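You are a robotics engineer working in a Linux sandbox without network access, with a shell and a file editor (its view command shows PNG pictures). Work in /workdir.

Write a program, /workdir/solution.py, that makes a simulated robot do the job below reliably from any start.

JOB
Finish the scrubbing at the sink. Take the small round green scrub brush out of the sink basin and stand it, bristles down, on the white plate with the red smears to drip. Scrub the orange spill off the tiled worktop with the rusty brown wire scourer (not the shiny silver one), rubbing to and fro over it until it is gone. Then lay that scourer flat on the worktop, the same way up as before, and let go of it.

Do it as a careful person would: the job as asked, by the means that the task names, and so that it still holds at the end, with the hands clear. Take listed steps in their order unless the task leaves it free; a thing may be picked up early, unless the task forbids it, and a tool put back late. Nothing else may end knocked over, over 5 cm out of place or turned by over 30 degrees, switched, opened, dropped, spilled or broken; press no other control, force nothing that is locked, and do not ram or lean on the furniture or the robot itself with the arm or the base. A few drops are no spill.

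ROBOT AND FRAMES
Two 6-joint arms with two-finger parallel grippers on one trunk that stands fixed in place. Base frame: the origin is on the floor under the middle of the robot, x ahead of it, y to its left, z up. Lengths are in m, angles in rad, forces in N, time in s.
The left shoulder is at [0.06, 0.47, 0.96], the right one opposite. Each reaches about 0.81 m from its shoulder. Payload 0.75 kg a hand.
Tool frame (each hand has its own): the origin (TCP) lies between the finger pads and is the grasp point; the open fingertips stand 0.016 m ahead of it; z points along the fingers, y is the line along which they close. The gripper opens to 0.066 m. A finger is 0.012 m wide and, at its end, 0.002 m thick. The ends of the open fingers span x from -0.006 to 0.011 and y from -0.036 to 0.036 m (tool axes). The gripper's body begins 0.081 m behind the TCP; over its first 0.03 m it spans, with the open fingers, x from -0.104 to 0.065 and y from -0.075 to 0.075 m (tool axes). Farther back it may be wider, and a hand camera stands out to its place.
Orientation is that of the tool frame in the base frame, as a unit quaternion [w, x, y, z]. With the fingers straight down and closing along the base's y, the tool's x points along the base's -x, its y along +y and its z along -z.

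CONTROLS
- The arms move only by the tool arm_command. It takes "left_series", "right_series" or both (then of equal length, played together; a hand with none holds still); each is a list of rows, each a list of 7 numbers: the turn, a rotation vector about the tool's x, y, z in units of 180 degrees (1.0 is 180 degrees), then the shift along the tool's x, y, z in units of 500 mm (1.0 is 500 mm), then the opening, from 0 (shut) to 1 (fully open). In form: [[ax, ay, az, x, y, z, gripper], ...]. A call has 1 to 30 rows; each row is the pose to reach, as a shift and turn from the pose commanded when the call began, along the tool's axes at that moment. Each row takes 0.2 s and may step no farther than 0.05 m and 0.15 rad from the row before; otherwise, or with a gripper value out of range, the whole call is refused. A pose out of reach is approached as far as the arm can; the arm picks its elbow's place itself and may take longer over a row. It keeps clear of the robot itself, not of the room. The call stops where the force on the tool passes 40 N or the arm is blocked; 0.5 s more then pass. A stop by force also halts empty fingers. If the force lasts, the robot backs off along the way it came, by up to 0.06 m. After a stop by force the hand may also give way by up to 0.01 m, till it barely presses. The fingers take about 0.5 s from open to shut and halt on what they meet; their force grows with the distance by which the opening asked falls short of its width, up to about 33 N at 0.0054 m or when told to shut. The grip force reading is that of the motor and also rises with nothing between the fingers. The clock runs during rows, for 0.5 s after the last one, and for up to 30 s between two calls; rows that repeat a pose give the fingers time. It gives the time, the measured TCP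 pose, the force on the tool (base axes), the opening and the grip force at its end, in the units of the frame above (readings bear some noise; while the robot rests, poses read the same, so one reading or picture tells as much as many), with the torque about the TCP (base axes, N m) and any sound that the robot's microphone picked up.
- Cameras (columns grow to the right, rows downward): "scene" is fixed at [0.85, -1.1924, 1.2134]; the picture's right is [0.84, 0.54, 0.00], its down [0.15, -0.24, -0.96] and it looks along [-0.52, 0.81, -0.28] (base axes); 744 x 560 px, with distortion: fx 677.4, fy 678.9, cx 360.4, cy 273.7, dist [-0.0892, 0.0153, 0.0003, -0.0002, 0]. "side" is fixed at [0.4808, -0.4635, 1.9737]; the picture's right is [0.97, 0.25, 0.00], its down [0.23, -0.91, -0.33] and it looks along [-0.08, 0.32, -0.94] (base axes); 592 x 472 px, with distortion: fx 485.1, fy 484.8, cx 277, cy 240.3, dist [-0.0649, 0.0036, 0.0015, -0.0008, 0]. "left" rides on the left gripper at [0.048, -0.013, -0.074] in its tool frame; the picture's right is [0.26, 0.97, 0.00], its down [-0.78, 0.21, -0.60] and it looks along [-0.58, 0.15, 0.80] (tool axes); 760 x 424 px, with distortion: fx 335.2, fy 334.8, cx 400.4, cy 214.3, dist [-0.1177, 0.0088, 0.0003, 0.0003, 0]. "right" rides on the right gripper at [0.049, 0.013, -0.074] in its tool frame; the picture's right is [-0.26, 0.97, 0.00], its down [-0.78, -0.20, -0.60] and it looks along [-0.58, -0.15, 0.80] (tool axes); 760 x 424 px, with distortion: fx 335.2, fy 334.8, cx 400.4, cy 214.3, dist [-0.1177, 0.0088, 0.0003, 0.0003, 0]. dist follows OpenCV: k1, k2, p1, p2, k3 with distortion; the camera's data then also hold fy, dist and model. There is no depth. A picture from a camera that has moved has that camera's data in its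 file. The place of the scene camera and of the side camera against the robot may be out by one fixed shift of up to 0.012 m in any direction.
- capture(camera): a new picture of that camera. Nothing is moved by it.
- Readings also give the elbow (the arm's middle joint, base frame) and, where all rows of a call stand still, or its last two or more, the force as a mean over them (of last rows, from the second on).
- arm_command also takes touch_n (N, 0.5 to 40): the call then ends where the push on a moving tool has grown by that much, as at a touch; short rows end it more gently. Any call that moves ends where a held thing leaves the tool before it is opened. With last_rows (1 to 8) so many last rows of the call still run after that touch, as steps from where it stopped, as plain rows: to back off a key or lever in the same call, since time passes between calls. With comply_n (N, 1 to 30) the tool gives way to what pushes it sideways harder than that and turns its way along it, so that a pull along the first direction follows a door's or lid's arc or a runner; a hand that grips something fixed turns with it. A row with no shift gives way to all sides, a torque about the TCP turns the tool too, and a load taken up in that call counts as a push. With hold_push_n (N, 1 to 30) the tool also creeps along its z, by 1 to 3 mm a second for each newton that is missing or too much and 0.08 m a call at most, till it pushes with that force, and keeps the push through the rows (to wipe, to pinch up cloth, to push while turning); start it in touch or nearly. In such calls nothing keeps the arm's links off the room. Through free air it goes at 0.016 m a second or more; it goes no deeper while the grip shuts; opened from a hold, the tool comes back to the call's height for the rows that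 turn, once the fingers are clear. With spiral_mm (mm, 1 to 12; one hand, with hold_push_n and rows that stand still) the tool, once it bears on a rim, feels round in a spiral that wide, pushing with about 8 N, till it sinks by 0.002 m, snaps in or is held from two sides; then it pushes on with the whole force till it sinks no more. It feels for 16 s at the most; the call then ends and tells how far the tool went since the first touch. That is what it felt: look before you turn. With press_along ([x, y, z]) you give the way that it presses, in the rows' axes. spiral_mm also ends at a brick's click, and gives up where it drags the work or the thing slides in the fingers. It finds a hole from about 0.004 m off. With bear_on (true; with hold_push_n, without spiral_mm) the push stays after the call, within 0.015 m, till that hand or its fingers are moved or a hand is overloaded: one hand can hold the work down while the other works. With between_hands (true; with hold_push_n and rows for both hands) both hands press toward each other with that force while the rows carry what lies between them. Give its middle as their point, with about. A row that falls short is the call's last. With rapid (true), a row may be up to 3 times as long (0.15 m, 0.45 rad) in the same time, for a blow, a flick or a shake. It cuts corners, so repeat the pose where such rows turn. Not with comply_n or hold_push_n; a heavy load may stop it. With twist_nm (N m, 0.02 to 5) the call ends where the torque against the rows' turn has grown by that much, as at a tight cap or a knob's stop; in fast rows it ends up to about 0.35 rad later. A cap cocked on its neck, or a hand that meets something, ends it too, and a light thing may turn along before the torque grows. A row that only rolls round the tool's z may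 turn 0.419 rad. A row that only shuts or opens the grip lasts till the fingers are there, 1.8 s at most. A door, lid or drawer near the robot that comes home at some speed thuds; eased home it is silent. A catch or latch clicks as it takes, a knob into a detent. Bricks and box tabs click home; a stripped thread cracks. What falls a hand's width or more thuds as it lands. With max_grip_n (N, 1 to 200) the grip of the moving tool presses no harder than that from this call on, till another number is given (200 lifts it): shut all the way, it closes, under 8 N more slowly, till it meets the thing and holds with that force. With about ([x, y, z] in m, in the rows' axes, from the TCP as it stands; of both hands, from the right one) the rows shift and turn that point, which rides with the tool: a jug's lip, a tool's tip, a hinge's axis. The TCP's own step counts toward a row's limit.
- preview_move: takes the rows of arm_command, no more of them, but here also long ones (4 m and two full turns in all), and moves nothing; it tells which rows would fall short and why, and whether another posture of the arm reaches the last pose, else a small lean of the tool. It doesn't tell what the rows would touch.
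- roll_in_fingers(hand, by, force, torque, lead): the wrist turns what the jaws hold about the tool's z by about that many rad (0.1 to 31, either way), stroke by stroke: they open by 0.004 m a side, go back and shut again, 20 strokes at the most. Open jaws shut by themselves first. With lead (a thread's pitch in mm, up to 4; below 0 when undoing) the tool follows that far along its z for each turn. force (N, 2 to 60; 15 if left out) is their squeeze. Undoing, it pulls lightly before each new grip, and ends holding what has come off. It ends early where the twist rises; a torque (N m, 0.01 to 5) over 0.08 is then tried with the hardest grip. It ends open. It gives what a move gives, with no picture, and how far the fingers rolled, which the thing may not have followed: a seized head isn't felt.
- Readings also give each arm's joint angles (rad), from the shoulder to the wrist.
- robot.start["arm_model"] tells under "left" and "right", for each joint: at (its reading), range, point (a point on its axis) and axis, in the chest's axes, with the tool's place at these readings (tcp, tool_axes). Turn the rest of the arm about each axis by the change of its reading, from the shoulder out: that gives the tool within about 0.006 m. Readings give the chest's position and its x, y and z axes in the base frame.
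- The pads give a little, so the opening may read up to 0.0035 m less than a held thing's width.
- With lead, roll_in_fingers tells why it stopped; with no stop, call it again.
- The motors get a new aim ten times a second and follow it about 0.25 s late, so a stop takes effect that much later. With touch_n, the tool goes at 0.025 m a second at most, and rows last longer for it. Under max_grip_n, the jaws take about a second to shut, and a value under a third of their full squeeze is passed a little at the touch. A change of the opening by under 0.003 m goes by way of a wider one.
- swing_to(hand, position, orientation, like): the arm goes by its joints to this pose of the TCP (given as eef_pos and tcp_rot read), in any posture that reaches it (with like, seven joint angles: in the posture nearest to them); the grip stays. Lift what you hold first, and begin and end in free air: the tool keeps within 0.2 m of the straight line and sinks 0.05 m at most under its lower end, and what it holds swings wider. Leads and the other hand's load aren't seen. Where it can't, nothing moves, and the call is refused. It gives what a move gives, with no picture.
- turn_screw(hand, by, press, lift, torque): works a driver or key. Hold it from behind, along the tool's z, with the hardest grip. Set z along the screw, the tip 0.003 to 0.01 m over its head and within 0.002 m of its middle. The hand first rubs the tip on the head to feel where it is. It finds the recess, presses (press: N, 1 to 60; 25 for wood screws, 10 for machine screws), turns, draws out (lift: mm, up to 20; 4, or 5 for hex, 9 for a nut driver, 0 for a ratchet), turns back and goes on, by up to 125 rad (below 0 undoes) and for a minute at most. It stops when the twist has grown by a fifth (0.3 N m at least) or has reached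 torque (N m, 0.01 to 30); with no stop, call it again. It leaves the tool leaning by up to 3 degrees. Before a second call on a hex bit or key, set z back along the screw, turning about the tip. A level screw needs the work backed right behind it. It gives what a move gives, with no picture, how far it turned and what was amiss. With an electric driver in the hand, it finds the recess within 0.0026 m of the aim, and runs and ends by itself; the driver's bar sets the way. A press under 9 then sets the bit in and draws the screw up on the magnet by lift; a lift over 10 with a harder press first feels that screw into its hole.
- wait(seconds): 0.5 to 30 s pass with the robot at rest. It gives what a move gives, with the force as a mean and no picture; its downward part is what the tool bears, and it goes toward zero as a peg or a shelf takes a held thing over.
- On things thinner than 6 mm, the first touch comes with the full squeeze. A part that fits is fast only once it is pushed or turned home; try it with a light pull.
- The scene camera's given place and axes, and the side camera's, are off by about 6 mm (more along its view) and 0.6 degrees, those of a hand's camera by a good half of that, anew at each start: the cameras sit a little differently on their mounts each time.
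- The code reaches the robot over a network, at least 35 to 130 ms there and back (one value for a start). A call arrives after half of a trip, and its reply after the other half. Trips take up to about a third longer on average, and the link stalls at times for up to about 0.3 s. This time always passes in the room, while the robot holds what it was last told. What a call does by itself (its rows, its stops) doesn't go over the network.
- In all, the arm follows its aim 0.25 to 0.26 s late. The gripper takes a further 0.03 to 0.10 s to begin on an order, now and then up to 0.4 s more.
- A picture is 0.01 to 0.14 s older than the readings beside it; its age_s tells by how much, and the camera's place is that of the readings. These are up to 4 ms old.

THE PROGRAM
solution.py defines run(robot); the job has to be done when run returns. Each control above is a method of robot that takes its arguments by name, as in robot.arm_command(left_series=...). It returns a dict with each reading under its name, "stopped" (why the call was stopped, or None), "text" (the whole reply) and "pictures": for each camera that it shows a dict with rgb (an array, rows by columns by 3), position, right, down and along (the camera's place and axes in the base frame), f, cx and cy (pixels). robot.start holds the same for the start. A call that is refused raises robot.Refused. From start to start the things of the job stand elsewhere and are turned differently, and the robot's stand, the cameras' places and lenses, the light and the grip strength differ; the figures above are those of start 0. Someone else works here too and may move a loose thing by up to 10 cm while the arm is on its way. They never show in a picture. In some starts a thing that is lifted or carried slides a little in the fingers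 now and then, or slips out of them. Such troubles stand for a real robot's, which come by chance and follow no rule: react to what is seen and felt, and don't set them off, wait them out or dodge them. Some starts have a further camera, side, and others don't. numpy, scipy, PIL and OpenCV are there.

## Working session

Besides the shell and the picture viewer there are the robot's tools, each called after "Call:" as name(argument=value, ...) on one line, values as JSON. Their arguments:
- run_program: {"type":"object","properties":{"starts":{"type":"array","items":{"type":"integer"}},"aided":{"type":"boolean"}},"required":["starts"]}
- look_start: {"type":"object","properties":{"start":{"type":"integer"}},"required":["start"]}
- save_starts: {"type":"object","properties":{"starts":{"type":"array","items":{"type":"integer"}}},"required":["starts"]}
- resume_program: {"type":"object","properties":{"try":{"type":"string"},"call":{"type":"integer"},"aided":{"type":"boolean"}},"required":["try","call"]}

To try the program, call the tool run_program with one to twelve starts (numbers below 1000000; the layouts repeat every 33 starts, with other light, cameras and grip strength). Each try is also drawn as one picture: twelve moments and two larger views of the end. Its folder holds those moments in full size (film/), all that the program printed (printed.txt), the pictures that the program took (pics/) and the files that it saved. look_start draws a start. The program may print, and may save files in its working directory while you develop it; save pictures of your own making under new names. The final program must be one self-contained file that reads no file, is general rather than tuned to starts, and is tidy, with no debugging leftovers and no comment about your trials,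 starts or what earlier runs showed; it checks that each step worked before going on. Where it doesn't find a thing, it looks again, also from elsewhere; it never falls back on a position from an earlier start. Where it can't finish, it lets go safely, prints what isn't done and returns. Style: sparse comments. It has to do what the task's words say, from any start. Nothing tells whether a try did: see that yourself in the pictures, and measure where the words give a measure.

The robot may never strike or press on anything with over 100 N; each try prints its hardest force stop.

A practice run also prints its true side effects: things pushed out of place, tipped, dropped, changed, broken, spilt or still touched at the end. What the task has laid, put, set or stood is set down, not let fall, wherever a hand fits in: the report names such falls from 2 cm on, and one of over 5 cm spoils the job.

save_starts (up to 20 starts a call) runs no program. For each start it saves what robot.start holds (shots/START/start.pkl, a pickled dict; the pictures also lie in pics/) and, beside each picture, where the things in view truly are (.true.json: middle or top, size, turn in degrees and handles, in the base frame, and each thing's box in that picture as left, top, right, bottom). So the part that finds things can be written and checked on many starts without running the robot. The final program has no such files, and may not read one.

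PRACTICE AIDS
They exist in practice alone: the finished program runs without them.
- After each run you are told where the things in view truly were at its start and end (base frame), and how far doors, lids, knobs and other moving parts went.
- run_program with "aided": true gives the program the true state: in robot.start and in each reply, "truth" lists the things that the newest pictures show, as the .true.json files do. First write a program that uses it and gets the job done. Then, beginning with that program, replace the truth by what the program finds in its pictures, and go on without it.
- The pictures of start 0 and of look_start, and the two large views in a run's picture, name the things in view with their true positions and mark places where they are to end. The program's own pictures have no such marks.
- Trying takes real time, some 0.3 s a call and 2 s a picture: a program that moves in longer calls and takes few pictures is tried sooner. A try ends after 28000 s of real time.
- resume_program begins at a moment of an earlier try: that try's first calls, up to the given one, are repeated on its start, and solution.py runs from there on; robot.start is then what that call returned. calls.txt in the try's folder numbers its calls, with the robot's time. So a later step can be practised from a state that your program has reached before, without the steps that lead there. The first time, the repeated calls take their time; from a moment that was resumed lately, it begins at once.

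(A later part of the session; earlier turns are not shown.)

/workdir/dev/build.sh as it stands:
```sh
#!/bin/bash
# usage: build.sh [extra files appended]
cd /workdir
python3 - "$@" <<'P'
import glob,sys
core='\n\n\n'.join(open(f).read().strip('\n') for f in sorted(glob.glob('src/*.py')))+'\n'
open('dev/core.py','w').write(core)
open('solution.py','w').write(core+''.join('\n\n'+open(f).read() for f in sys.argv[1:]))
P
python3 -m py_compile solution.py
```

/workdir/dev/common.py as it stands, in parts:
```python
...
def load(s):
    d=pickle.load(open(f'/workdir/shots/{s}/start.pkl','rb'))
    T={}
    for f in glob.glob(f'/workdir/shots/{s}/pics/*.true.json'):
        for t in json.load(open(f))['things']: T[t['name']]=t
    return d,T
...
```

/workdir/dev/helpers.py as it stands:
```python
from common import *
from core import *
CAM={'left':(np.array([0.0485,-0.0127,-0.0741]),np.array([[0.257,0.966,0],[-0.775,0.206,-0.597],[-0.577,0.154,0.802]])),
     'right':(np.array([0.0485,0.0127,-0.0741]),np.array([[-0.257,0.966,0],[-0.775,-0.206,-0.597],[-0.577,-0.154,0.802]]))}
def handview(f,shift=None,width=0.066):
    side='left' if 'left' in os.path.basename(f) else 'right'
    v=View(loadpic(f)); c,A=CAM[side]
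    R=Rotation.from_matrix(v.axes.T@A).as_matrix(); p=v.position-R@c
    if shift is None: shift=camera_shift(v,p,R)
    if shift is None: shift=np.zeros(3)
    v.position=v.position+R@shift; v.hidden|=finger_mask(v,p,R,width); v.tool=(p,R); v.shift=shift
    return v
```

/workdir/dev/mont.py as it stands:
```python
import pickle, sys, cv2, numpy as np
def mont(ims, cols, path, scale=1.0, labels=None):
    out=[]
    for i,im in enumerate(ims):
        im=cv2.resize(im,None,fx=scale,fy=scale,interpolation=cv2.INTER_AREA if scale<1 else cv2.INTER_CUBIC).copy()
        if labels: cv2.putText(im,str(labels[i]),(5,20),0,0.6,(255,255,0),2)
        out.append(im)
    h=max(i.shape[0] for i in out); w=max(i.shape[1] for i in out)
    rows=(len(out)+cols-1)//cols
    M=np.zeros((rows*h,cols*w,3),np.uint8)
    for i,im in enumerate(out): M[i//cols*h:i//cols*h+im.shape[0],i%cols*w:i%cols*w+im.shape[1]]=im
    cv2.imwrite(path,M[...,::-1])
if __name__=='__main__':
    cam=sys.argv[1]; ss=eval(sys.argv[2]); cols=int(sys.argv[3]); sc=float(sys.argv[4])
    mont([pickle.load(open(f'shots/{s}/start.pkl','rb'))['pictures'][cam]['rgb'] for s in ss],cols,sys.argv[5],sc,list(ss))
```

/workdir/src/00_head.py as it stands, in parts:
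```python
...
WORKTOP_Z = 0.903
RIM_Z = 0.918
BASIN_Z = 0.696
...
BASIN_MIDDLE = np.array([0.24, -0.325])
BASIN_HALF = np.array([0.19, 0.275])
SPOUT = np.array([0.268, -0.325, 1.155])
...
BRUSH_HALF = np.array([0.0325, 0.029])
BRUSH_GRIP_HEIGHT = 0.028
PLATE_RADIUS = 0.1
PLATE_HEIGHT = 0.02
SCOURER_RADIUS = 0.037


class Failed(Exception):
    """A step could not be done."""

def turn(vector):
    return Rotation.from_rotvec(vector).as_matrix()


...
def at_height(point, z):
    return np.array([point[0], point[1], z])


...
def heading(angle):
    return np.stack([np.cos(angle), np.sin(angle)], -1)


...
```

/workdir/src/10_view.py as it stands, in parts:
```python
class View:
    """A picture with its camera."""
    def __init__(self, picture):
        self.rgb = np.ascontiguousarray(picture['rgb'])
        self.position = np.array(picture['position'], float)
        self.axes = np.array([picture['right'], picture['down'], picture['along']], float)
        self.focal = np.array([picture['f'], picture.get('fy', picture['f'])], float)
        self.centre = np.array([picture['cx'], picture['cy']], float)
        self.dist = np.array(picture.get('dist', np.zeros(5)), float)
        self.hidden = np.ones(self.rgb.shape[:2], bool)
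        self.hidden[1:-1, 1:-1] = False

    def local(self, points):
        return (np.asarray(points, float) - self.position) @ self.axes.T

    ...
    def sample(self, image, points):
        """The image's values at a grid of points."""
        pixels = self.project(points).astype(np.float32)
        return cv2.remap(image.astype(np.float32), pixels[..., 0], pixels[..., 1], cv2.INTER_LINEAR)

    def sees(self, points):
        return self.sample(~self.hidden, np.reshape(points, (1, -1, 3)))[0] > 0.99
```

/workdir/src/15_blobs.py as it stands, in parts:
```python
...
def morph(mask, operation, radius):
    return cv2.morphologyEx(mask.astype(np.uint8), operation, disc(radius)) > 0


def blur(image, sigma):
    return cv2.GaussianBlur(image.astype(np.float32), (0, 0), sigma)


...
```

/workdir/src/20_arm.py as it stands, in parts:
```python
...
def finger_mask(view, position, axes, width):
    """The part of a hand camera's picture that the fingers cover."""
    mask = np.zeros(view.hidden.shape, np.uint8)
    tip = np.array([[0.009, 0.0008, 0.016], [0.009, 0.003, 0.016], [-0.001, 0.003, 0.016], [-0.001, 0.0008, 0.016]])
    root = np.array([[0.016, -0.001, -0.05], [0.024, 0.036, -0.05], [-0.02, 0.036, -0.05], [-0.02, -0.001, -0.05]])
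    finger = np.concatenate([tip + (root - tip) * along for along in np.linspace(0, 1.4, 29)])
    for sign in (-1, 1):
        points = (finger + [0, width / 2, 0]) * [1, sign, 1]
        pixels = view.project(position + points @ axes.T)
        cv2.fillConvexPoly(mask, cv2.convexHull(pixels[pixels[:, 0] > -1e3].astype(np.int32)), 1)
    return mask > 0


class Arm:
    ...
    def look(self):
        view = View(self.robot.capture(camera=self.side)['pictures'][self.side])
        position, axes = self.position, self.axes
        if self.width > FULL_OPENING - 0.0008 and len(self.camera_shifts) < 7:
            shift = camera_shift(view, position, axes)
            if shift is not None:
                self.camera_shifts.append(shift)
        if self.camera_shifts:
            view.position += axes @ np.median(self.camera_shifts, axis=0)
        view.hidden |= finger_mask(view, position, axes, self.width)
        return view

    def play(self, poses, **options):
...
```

```bash
cd /workdir; python3 - <<'E'
f='src/00_head.py'; s=open(f).read()
s=s.replace("RIM_Z = 0.918","RIM_Z = 0.915").replace("[0.19, 0.275]","[0.193, 0.278]")
s=s.replace("BRUSH_GRIP_HEIGHT = 0.028\n","BRUSH_GRIP_HEIGHT = 0.028\nBRUSH_CAP = [(0.031, 0.985), (0.034, 0.98), (0.038, 0.95), (0.042, 0.895), (0.049, 0.765), (0.0525, 0.62), (0.054, 0.2)]\n")
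s=s.replace("PLATE_RADIUS = 0.1\n","PLATE_RADIUS = 0.0993\n")
s=s.replace("SCOURER_RADIUS = 0.037\n","SCOURER_RADIUS = 0.037\nSCOURER_HEIGHT = 0.035\nSCOURER_OUTLINE = [(-0.0175, 0.02), (-0.014, 0.029), (-0.008, 0.0345), (0.0, 0.0365),\n                   (0.008, 0.0345), (0.014, 0.029), (0.0175, 0.02)]\n")
open(f,'w').write(s)
f='src/20_arm.py'; s=open(f).read()
s=s.replace("[[0.016, -0.001, -0.05], [0.024, 0.036, -0.05], [-0.02, 0.036, -0.05], [-0.02, -0.001, -0.05]]","[[0.019, 0.003, -0.05], [0.027, 0.036, -0.05], [-0.02, 0.036, -0.05], [-0.02, 0.003, -0.05]]")
open(f,'w').write(s)
E
cat > src/31_white.py <<'E'
def grid(middle, half, cell, z):
    """Points of a level square."""
    steps = np.arange(-half, half + cell / 2, cell)
    x, y = np.meshgrid(middle[0] + steps, middle[1] + steps, indexing='ij')
    return np.stack([x, y, np.full_like(x, z)], -1)


def logs(view):
    return np.log(blur(view.rgb, 0.8) + 8)


class WhiteEdge:
    """The level outline of a white thing, as points with outward normals."""

    def __init__(self, points, normals, z, inner):
        self.points, self.normals = np.c_[points, np.full(len(points), z)], np.c_[normals, np.zeros(len(points))]
        self.inner = np.c_[inner, np.full(len(inner), z)]

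    def search(self, view, guess, reach):
        """The place near the guess where the outline best parts white from darker."""
        band = 0.013
        places = grid(guess, reach, 0.008, 0).reshape(-1, 1, 3)
        whiteness = logs(view).min(-1)
        top = np.percentile(whiteness[~view.hidden], 98)
        whiteness[view.hidden] = np.nan
        within = view.sample(whiteness, places + self.points - band * self.normals)
        without = view.sample(whiteness, places + self.points + band * self.normals)
        inner = view.sample(whiteness, places + self.inner)
        steps = np.where((within > 0) & (without > 0), np.clip((within - without) / 0.12 - 0.3, -1, 1), 0)
        dark = np.where(inner > 0, np.clip((top - inner - 0.15) / 0.3, 0, 1), 0)
        return places[np.argmax(steps.mean(1) - dark.mean(1)), 0]

    def locate(self, view, guess, reach):
        """Its place (x, y) and the share of its outline that was seen there."""
        offsets = np.linspace(-0.024, 0.024, 49)
        whiteness = logs(view).min(-1)
        whiteness[morph(view.hidden, cv2.MORPH_DILATE, 4)] = np.nan
        state, share = np.r_[self.search(view, guess, reach)[:2], np.zeros(4)], 0.0

        def apparent(state):
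            true = self.points + [state[0], state[1], state[2]]
            return view.pivot + (true - view.pivot) @ turn(state[3:]).T

        for spread in (0.02, 0.01, 0.005):
            points = apparent(state)
            profile = view.sample(whiteness, points[:, None] + self.normals[:, None] * offsets[:, None])
            profile[profile < 2] = np.nan
            drop = np.nan_to_num(profile[:, :-4] - profile[:, 4:])
            pick = np.argmax(np.sqrt(np.maximum(drop, 0)) * np.exp(-0.5 * (offsets[2:-2] / spread) ** 2), axis=1)
            seen = drop[np.arange(len(pick)), pick] > 0.06
            if seen.sum() < 8:
                return state[:2], 0.0
            edge = points + self.normals * offsets[2:-2][pick, None]
            fit = least_squares(lambda s: np.r_[((apparent(s) - edge) * self.normals).sum(1)[seen] / 0.002,
                                                s[2] / 0.003, s[3:] / view.slack * 1.5],
                                state, loss='cauchy', f_scale=1.5, x_scale=0.01)
            state, share = fit.x, (np.abs(fit.fun[:-4]) < 1.5).sum() / len(points)
        return state[:2], share


def plate_edge():
    ring = heading(np.linspace(0, 2 * np.pi, 60, endpoint=False))
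    return WhiteEdge(ring * PLATE_RADIUS, ring, WORKTOP_Z + PLATE_HEIGHT, np.r_[ring[::4] * 0.075, ring[::8] * 0.04])


def sink_edge():
    radius = 0.03
    run, arc = np.arange(radius, 0.3, 0.01)[:, None], heading(np.linspace(np.pi / 2, np.pi, 8))
    points = np.r_[run * [1, 0], arc * radius + [radius, -radius], run * [0, -1]]
    normals = np.r_[np.tile([0, 1], (len(run), 1)), arc, np.tile([-1, 0], (len(run), 1))]
    return WhiteEdge(points, normals, RIM_Z - 0.004, (points - 0.025 * normals)[::3])
E
python3 - <<'E'
f='/workdir/src/10_view.py'; s=open(f).read()
s=s.replace("""        self.hidden[1:-1, 1:-1] = False
""","""        self.hidden[1:-1, 1:-1] = False
        # The camera may truly be turned about the pivot by some slack (rad).
        self.pivot, self.slack = self.position, 0.015
""")
open(f,'w').write(s)
f='/workdir/src/20_arm.py'; s=open(f).read()
s=s.replace("""        view.hidden |= finger_mask(view, position, axes, self.width)
""","""        view.hidden |= finger_mask(view, position, axes, self.width)
        view.pivot, view.slack = position, 0.035
""")
open(f,'w').write(s)
f='/workdir/dev/helpers.py'; s=open(f).read()
s=s.replace("v.shift=shift\n","v.shift=shift; v.pivot=p; v.slack=0.035\n")
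s+="STARTS=sorted(int(x) for x in os.listdir('/workdir/shots'))\n"
open(f,'w').write(s)
E
dev/build.sh; cat > dev/twhite.py <<'E'
from helpers import *
import time
for s in STARTS:
    d,T=load(s); P=np.array(T['side plate']['centre'][:2]); C=P+[-0.16,-0.15]
    v=View(d['pictures']['scene']); t=time.time(); o=f'{s:6d}'
    for E,tr,g in((plate_edge(),P,[0.55,0]),(sink_edge(),C,[0.5,-0.1])):
        x,sh=E.locate(v,g,0.4); o+=f' | {(x[0]-tr[0])*1000:4.0f} {(x[1]-tr[1])*1000:4.0f} {sh:.2f}'
    o+=f' {time.time()-t:.1f}s'
    v=handview(f'shots/{s}/pics/000_right.png')
    for E,tr in((plate_edge(),P),(sink_edge(),C)):
        vis=v.sees(E.points+at_height(tr,0)).mean()
        if vis>0.3:
            x,sh=E.locate(v,tr+[0.03,0.02],0.13); o+=f' | {(x[0]-tr[0])*1000:4.0f} {(x[1]-tr[1])*1000:4.0f} {sh:.2f}/{vis:.2f}'
        else: o+=' |'+' '*20
    print(o)
E
python3 dev/twhite.py
```

```text
     0 |   -8   19 0.87 |   11   30 1.00 0.5s |                     |                    
     1 |   -6   21 0.95 |    0   28 1.00 0.4s |  -14  -16 0.20/0.38 |  -58   59 0.61/0.74
     2 |    5    3 1.00 |    3   11 1.00 0.4s |                     |    6    1 0.84/1.00
     3 |   13   14 1.00 |    3   30 1.00 0.4s |   -6   18 0.32/0.47 |  -55   26 0.90/0.76
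     4 |   -9   23 0.95 |   -8   32 1.00 0.4s |                     |                    
     5 |   -2   41 0.48 |    1   59 1.00 0.3s |                     |   -7    6 0.84/0.90
     6 |   10   98 0.52 |   -5   81 1.00 0.4s |    2  -15 0.38/0.47 |  -57   94 0.65/0.74
     7 |   -8   14 1.00 |   -4   27 1.00 0.4s |  -18   22 0.28/0.53 |  -59   87 0.63/0.82
     8 |   -3   33 0.70 |    3   36 1.00 0.4s |                     |  -48    6 0.84/0.79
     9 |    4   60 0.58 |  -27   75 1.00 0.4s |   69   -6 0.32/0.40 |   27   17 0.68/0.71
    10 |  -15   25 0.72 |   -0   49 0.98 0.4s |                     |  -55   13 0.94/0.81
    11 |  330 -155 0.40 |  -11  159 0.89 0.4s |   25  -16 0.18/0.52 |  -51   80 0.63/0.89
    12 |  -14   32 0.47 |  -16   43 1.00 0.4s |                     |  -54   45 0.53/0.77
    13 |    2    1 1.00 |    7   12 1.00 0.4s |                     |    3   -2 0.97/1.00
    14 |   -3  -13 1.00 |   -8    3 1.00 0.4s |                     |  -60   17 0.79/0.84
    15 |  -10   16 1.00 |  -16   35 0.98 0.4s |                     |                    
    16 |   -9   18 0.65 |  -13   27 1.00 0.4s |                     |                    
    17 |   14   16 0.92 |   -0   27 1.00 0.4s |   -5    2 0.33/0.35 |  -59   22 0.95/0.76
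    18 |  -14   45 0.57 |  -15   46 1.00 0.4s |                     |  -44   16 0.94/0.82
    19 |    7   -7 1.00 |   -4   18 1.00 0.4s |                     |    3  -99 0.61/0.73
    20 |    5   13 1.00 |   14   27 1.00 0.4s |                     |                    
    21 |    7   -5 1.00 |   -9   19 1.00 0.4s |                     |   17   -4 0.92/1.00
    22 |   -1   37 0.63 |   -7   60 1.00 0.4s |                     |    3   13 0.68/0.79
    23 |   -4   23 0.95 |   10   42 1.00 0.4s |                     |                    
    24 |   -1  -16 1.00 |   -9    1 1.00 0.4s |                     |                    
    25 |   -8   -6 1.00 |    3   14 1.00 0.4s |                     |  -53   16 0.77/0.81
    26 |    3   97 0.48 |  -10   79 1.00 0.3s |                     |    3   -2 0.73/0.77
    27 |   -8    8 1.00 |  -10   28 1.00 0.4s |                     |  -52  -86 0.53/0.68
    28 |   -5   66 0.73 |  -20   70 1.00 0.4s |                     |  -45  105 0.52/1.00
    29 |   23   37 0.52 |  -11   56 0.98 0.4s |                     |   13   -9 0.71/1.00
    30 |  -13   47 0.52 |  -50   43 0.92 0.4s |   60  -22 0.20/0.53 |   31  -16 0.65/0.73
    31 |   15   47 0.70 |   -0   49 0.84 0.4s |                     |    9    2 0.76/0.77
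    32 |  -23   42 0.52 |   -2   67 1.00 0.4s |                     |                    
    33 |   -1   17 1.00 |   -0   27 1.00 0.4s |                     |    3   18 0.60/1.00
    34 |  296 -210 0.45 |   -4   82 0.73 0.4s |                     |                    
    35 |  -18   18 0.97 |  -18   28 1.00 0.4s |                     |                    
    36 |   -8   25 0.48 |  -18   34 1.00 0.4s |   10  -12 0.10/0.50 |  -56   85 0.60/0.76
    37 |    8    1 1.00 |   -6   30 1.00 0.4s |                     |    7 -106 0.37/0.63
    38 |  -10  -24 1.00 |   -8   -5 1.00 0.4s |                     |   -7    2 0.76/0.89
    39 |  -23    6 1.00 |  -19   22 1.00 0.4s |    1  -15 0.43/0.47 |  -58   83 0.61/0.74
    40 |    0   32 0.55 |   -2   45 1.00 0.4s |  -12   17 0.42/0.50 |   -7   11 0.66/0.73
    41 |    4   59 0.48 |  -10   57 1.00 0.4s |   -2    0 0.33/0.37 |    0   13 0.71/0.74
    42 |   -5    6 0.60 |   -8   16 1.00 0.4s |                     |  -29   12 0.84/0.79
    43 |    2   20 0.73 |   -0   24 1.00 0.4s |                     |  -56   12 0.92/0.81
    44 |    2   -2 1.00 |    1   11 1.00 0.4s |   13   -9 0.33/0.53 |    1    8 1.00/0.98
    45 |    0   59 0.47 |   -0   44 1.00 0.4s |                     |  -59   37 0.95/0.77
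    46 |   10   13 1.00 |   -4   23 1.00 0.4s |                     |    1   -1 0.87/0.92
    47 |  -14   43 0.53 |  -63   64 0.92 0.5s |                     |                    
    48 |   11   41 0.42 |    4   49 0.94 0.4s |                     |   -9   27 0.48/0.87
    49 |  -43  133 0.47 |  -60  117 0.90 0.4s |                     |                    
    50 |   19   31 0.53 |   18   39 0.90 0.4s |                     |  -59   21 0.95/0.77
    51 |   -1   18 1.00 |  -11   27 1.00 0.4s |                     |  -43   16 0.95/1.00
    52 |   -9   13 0.82 |  -16   23 1.00 0.4s |                     |    3  -99 0.60/0.76
    53 |   -1  -21 0.98 |   -1    0 1.00 0.3s |                     |  -69   23 0.84/0.84
  1054 |    1   55 0.48 |   -6   48 1.00 0.4s |                     |   13    7 0.84/1.00
  2055 |  -24    3 1.00 |  -20   14 1.00 0.4s |   35   -7 0.17/0.32 |  -33   45 0.52/0.74
 30056 |  -17   10 0.95 |  -17   25 1.00 0.4s |                     |                    
400057 |   10   86 0.45 |   -0  103 0.89 0.4s |                     |                    
777777 |   37   45 0.60 |    7   50 0.87 0.4s |                     |   -0    2 0.69/0.89
999999 |    7   60 0.43 |  -13   73 1.00 0.4s |                     |                    
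```

```bash
cd /workdir; python3 dev/mont.py right "[1,3,8,18,19,28,45,51,53]" 3 0.66 dev/m1.jpg
```

```text
(no output)
```

View /workdir/dev/m1.jpg

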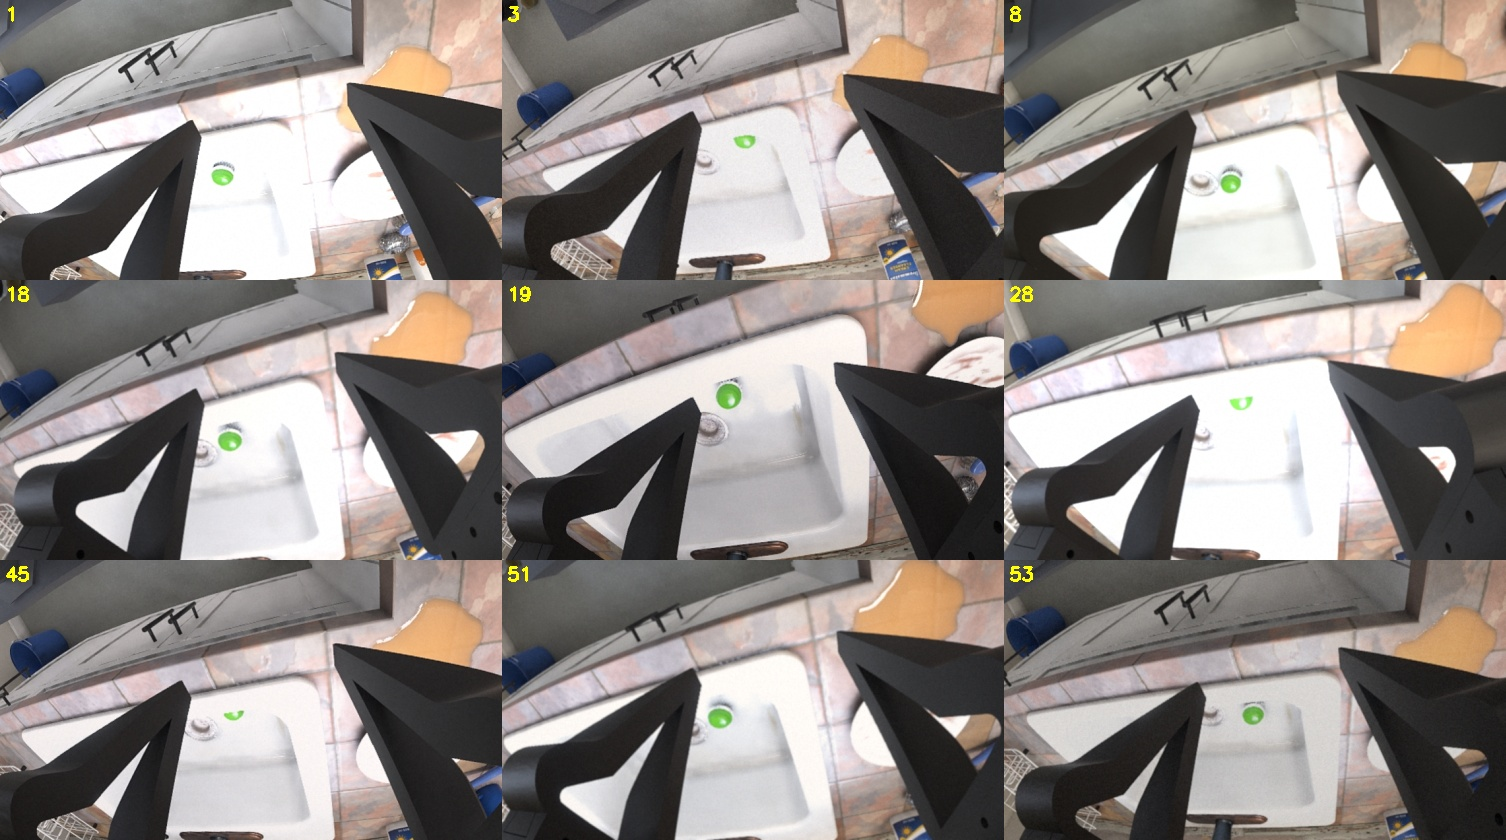

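```bash
cd /workdir && ls && ls src dev && cat dev/build.sh && cat src/00_head.py src/10_view.py src/15_blobs.py
```

```text
__pycache__
dev
pics
runs
shots
solution.py
src
start0
dev:
build.sh
common.py
core.py
dbg.py
e1.py
e2.py
fm_left.png
fm_right.png
helpers.py
lib0.py
m1.jpg
m2.jpg
mont.py
mosaic.py
o1.py
o2.py
o3.py
ref.png
shape.py
tab.py
tarm.py
tips.py
tplan.py
tri.py
truecam.py
twhite.py
v.py

src:
00_head.py
10_view.py
15_blobs.py
20_arm.py
30_brush.py
31_white.py
40_plan.py
#!/bin/bash
# usage: build.sh [extra files appended]
cd /workdir
python3 - "$@" <<'P'
import glob,sys
core='\n\n\n'.join(open(f).read().strip('\n') for f in sorted(glob.glob('src/*.py')))+'\n'
open('dev/core.py','w').write(core)
open('solution.py','w').write(core+''.join('\n\n'+open(f).read() for f in sys.argv[1:]))
P
python3 -m py_compile solution.py
"""Stand the scrub brush on the plate, scrub the spill away and lay the scourer down."""
import itertools

import cv2
import numpy as np
from scipy.optimize import least_squares
from scipy.spatial.transform import Rotation

UP = np.array([0.0, 0.0, 1.0])
FINGERS_DOWN = np.diag([-1.0, 1.0, -1.0])

# The robot.
UPPER_ARM, FOREARM, HAND = 0.306, 0.3, 0.2
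WRIST_REACH = 0.59
FULL_OPENING = 0.066
FINGERTIP = 0.016
PAD = np.array([0.003, 0.0, 0.0])
TIP_CORNERS = np.array([[0.009, -0.0338, FINGERTIP], [0.009, 0.0338, FINGERTIP]])
HAND_SPHERES = np.array(
    [[x, y, -0.096, 0.016] for x in (-0.02, 0.02) for y in (-0.06, 0.0, 0.06)]
    + [[0.0, -0.045, -0.06, 0.022], [0.0, 0.045, -0.06, 0.022], [0.05, 0.0, -0.08, 0.018],
       [-0.082, 0.0, -0.112, 0.03], [0.0, 0.0, -0.14, 0.03], [0.0, 0.0, -0.2, 0.028]])

# The furniture's sizes; those of the sink count from its near left corner.
WORKTOP_Z = 0.903
RIM_Z = 0.915
BASIN_Z = 0.696
SINK_SIZE = np.array([0.56, 0.65])
BASIN_MIDDLE = np.array([0.24, -0.325])
BASIN_HALF = np.array([0.193, 0.278])
SPOUT = np.array([0.268, -0.325, 1.155])

# The things' sizes; outlines are (height, radius).
BRUSH_HALF = np.array([0.0325, 0.029])
BRUSH_GRIP_HEIGHT = 0.028
BRUSH_CAP = [(0.031, 0.985), (0.034, 0.98), (0.038, 0.95), (0.042, 0.895), (0.049, 0.765), (0.0525, 0.62), (0.054, 0.2)]
PLATE_RADIUS = 0.0993
PLATE_HEIGHT = 0.02
SCOURER_RADIUS = 0.037
SCOURER_HEIGHT = 0.035
SCOURER_OUTLINE = [(-0.0175, 0.02), (-0.014, 0.029), (-0.008, 0.0345), (0.0, 0.0365),
                   (0.008, 0.0345), (0.014, 0.029), (0.0175, 0.02)]


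class Failed(Exception):
    """A step could not be done."""


def turn(vector):
    return Rotation.from_rotvec(vector).as_matrix()


def turn_of(matrix):
    return Rotation.from_matrix(matrix).as_rotvec()


def attitude(yaw, tilt=0.0, lean=0.0):
    """Tool axes: fingers down, tilted forward about the closing line, which itself slopes by lean."""
    angles = np.stack(np.broadcast_arrays(yaw, lean, np.negative(tilt)), -1)
    return Rotation.from_euler('ZXY', angles).as_matrix() @ FINGERS_DOWN


def at_height(point, z):
    return np.array([point[0], point[1], z])


def unit(vector):
    return vector / np.maximum(np.linalg.norm(vector, axis=-1, keepdims=True), 1e-9)


def heading(angle):
    return np.stack([np.cos(angle), np.sin(angle)], -1)


def apart(a, b):
    return np.linalg.norm(np.asarray(a)[..., :2] - np.asarray(b)[..., :2], axis=-1)


def box_distance(points, middle, half, radius):
    """Signed distance from a rounded rectangle, negative inside."""
    beyond = np.abs(points[..., :2] - middle) - half + radius
    return np.linalg.norm(np.maximum(beyond, 0), axis=-1) + np.minimum(beyond.max(-1), 0) - radius


def lathe(outline, count=48):
    ring = heading(np.linspace(0, 2 * np.pi, count, endpoint=False))
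    return np.concatenate([np.c_[ring * radius, np.full(count, z)] for z, radius in outline])
class View:
    """A picture with its camera."""

    def __init__(self, picture):
        self.rgb = np.ascontiguousarray(picture['rgb'])
        self.position = np.array(picture['position'], float)
        self.axes = np.array([picture['right'], picture['down'], picture['along']], float)
        self.focal = np.array([picture['f'], picture.get('fy', picture['f'])], float)
        self.centre = np.array([picture['cx'], picture['cy']], float)
        self.dist = np.array(picture.get('dist', np.zeros(5)), float)
        self.hidden = np.ones(self.rgb.shape[:2], bool)
        self.hidden[1:-1, 1:-1] = False
        # The camera may truly be turned about the pivot by some slack (rad).
        self.pivot, self.slack = self.position, 0.015

    def local(self, points):
        return (np.asarray(points, float) - self.position) @ self.axes.T

    def project(self, points):
        local = self.local(points)
        x, y = np.moveaxis(local[..., :2] / np.maximum(local[..., 2:], 1e-6), -1, 0)
        k1, k2, p1, p2, k3 = self.dist
        r2 = x * x + y * y
        gain = 1 + r2 * (k1 + r2 * (k2 + r2 * k3))
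        bent = np.stack([x * gain + 2 * p1 * x * y + p2 * (r2 + 2 * x * x),
                         y * gain + 2 * p2 * x * y + p1 * (r2 + 2 * y * y)], -1)
        return np.where(r2[..., None] < 3.6, bent * self.focal + self.centre, -1e4)

    def straighten(self, pixels):
        matrix = np.array([[self.focal[0], 0, self.centre[0]], [0, self.focal[1], self.centre[1]], [0, 0, 1]])
        pixels = np.asarray(pixels, float).reshape(-1, 1, 2)
        return cv2.undistortPointsIter(pixels, matrix, self.dist, None, None, (3, 30, 1e-6))[:, 0]

    def rays(self, pixels):
        flat = self.straighten(pixels)
        return unit(np.c_[flat, np.ones(len(flat))] @ self.axes)

    def on_plane(self, pixels, z):
        rays = self.rays(pixels)
        return self.position + rays * ((z - self.position[2]) / np.minimum(rays[:, 2:], -1e-3))

    def sample(self, image, points):
        """The image's values at a grid of points."""
        pixels = self.project(points).astype(np.float32)
        return cv2.remap(image.astype(np.float32), pixels[..., 0], pixels[..., 1], cv2.INTER_LINEAR)

    def sees(self, points):
        return self.sample(~self.hidden, np.reshape(points, (1, -1, 3)))[0] > 0.99
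def disc(radius):
    size = 2 * max(int(round(radius)), 1) + 1
    return cv2.getStructuringElement(cv2.MORPH_ELLIPSE, (size, size))


def morph(mask, operation, radius):
    return cv2.morphologyEx(mask.astype(np.uint8), operation, disc(radius)) > 0


def blur(image, sigma):
    return cv2.GaussianBlur(image.astype(np.float32), (0, 0), sigma)


def blobs(mask, least_area, most=12):
    """The mask's connected parts, largest first."""
    _, labels, stats, _ = cv2.connectedComponentsWithStats(mask.astype(np.uint8))
    order = 1 + np.argsort(-stats[1:, cv2.CC_STAT_AREA])[:most]
    return [labels == label for label in order if stats[label, cv2.CC_STAT_AREA] >= least_area]


def outline_of(blob):
    return max(cv2.findContours(blob.astype(np.uint8), cv2.RETR_EXTERNAL, cv2.CHAIN_APPROX_NONE)[0], key=len)[:, 0]


class Silhouette:
    """A convex blob, as its extent in each direction in which its edge is in plain sight."""

    def __init__(self, view, blob, margin=5):
        self.view = view
        pixels = cv2.convexHull(outline_of(blob))[:, 0]
        free = ~morph(view.hidden, cv2.MORPH_DILATE, margin)[pixels[:, 1], pixels[:, 0]]
        normals = heading(np.linspace(0, 2 * np.pi, 48, endpoint=False))
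        extents = view.straighten(pixels) @ normals.T
        seen = free[extents.argmax(0)]
        self.share = seen.mean()
        self.normals, self.extents = normals[seen], extents.max(0)[seen] + 0.5 / view.focal[0]
        self.ray = unit(np.r_[2 * (extents.max(0)[:, None] * normals).mean(0), 1] @ view.axes)
        self.half_angle = np.arccos(np.clip(view.rays(pixels) @ view.rays(pixels).T, -1, 1)).max() / 2

    def guess(self, radius):
        return self.view.position + self.ray * radius / np.sin(self.half_angle)

    def misfit(self, points):
        """In pixels, against the hull of a model's points."""
        local = self.view.local(points)
        flat = local[:, :2] / np.maximum(local[:, 2:], 1e-3)
        return ((flat @ self.normals.T).max(0) - self.extents) * self.view.focal[0]
```

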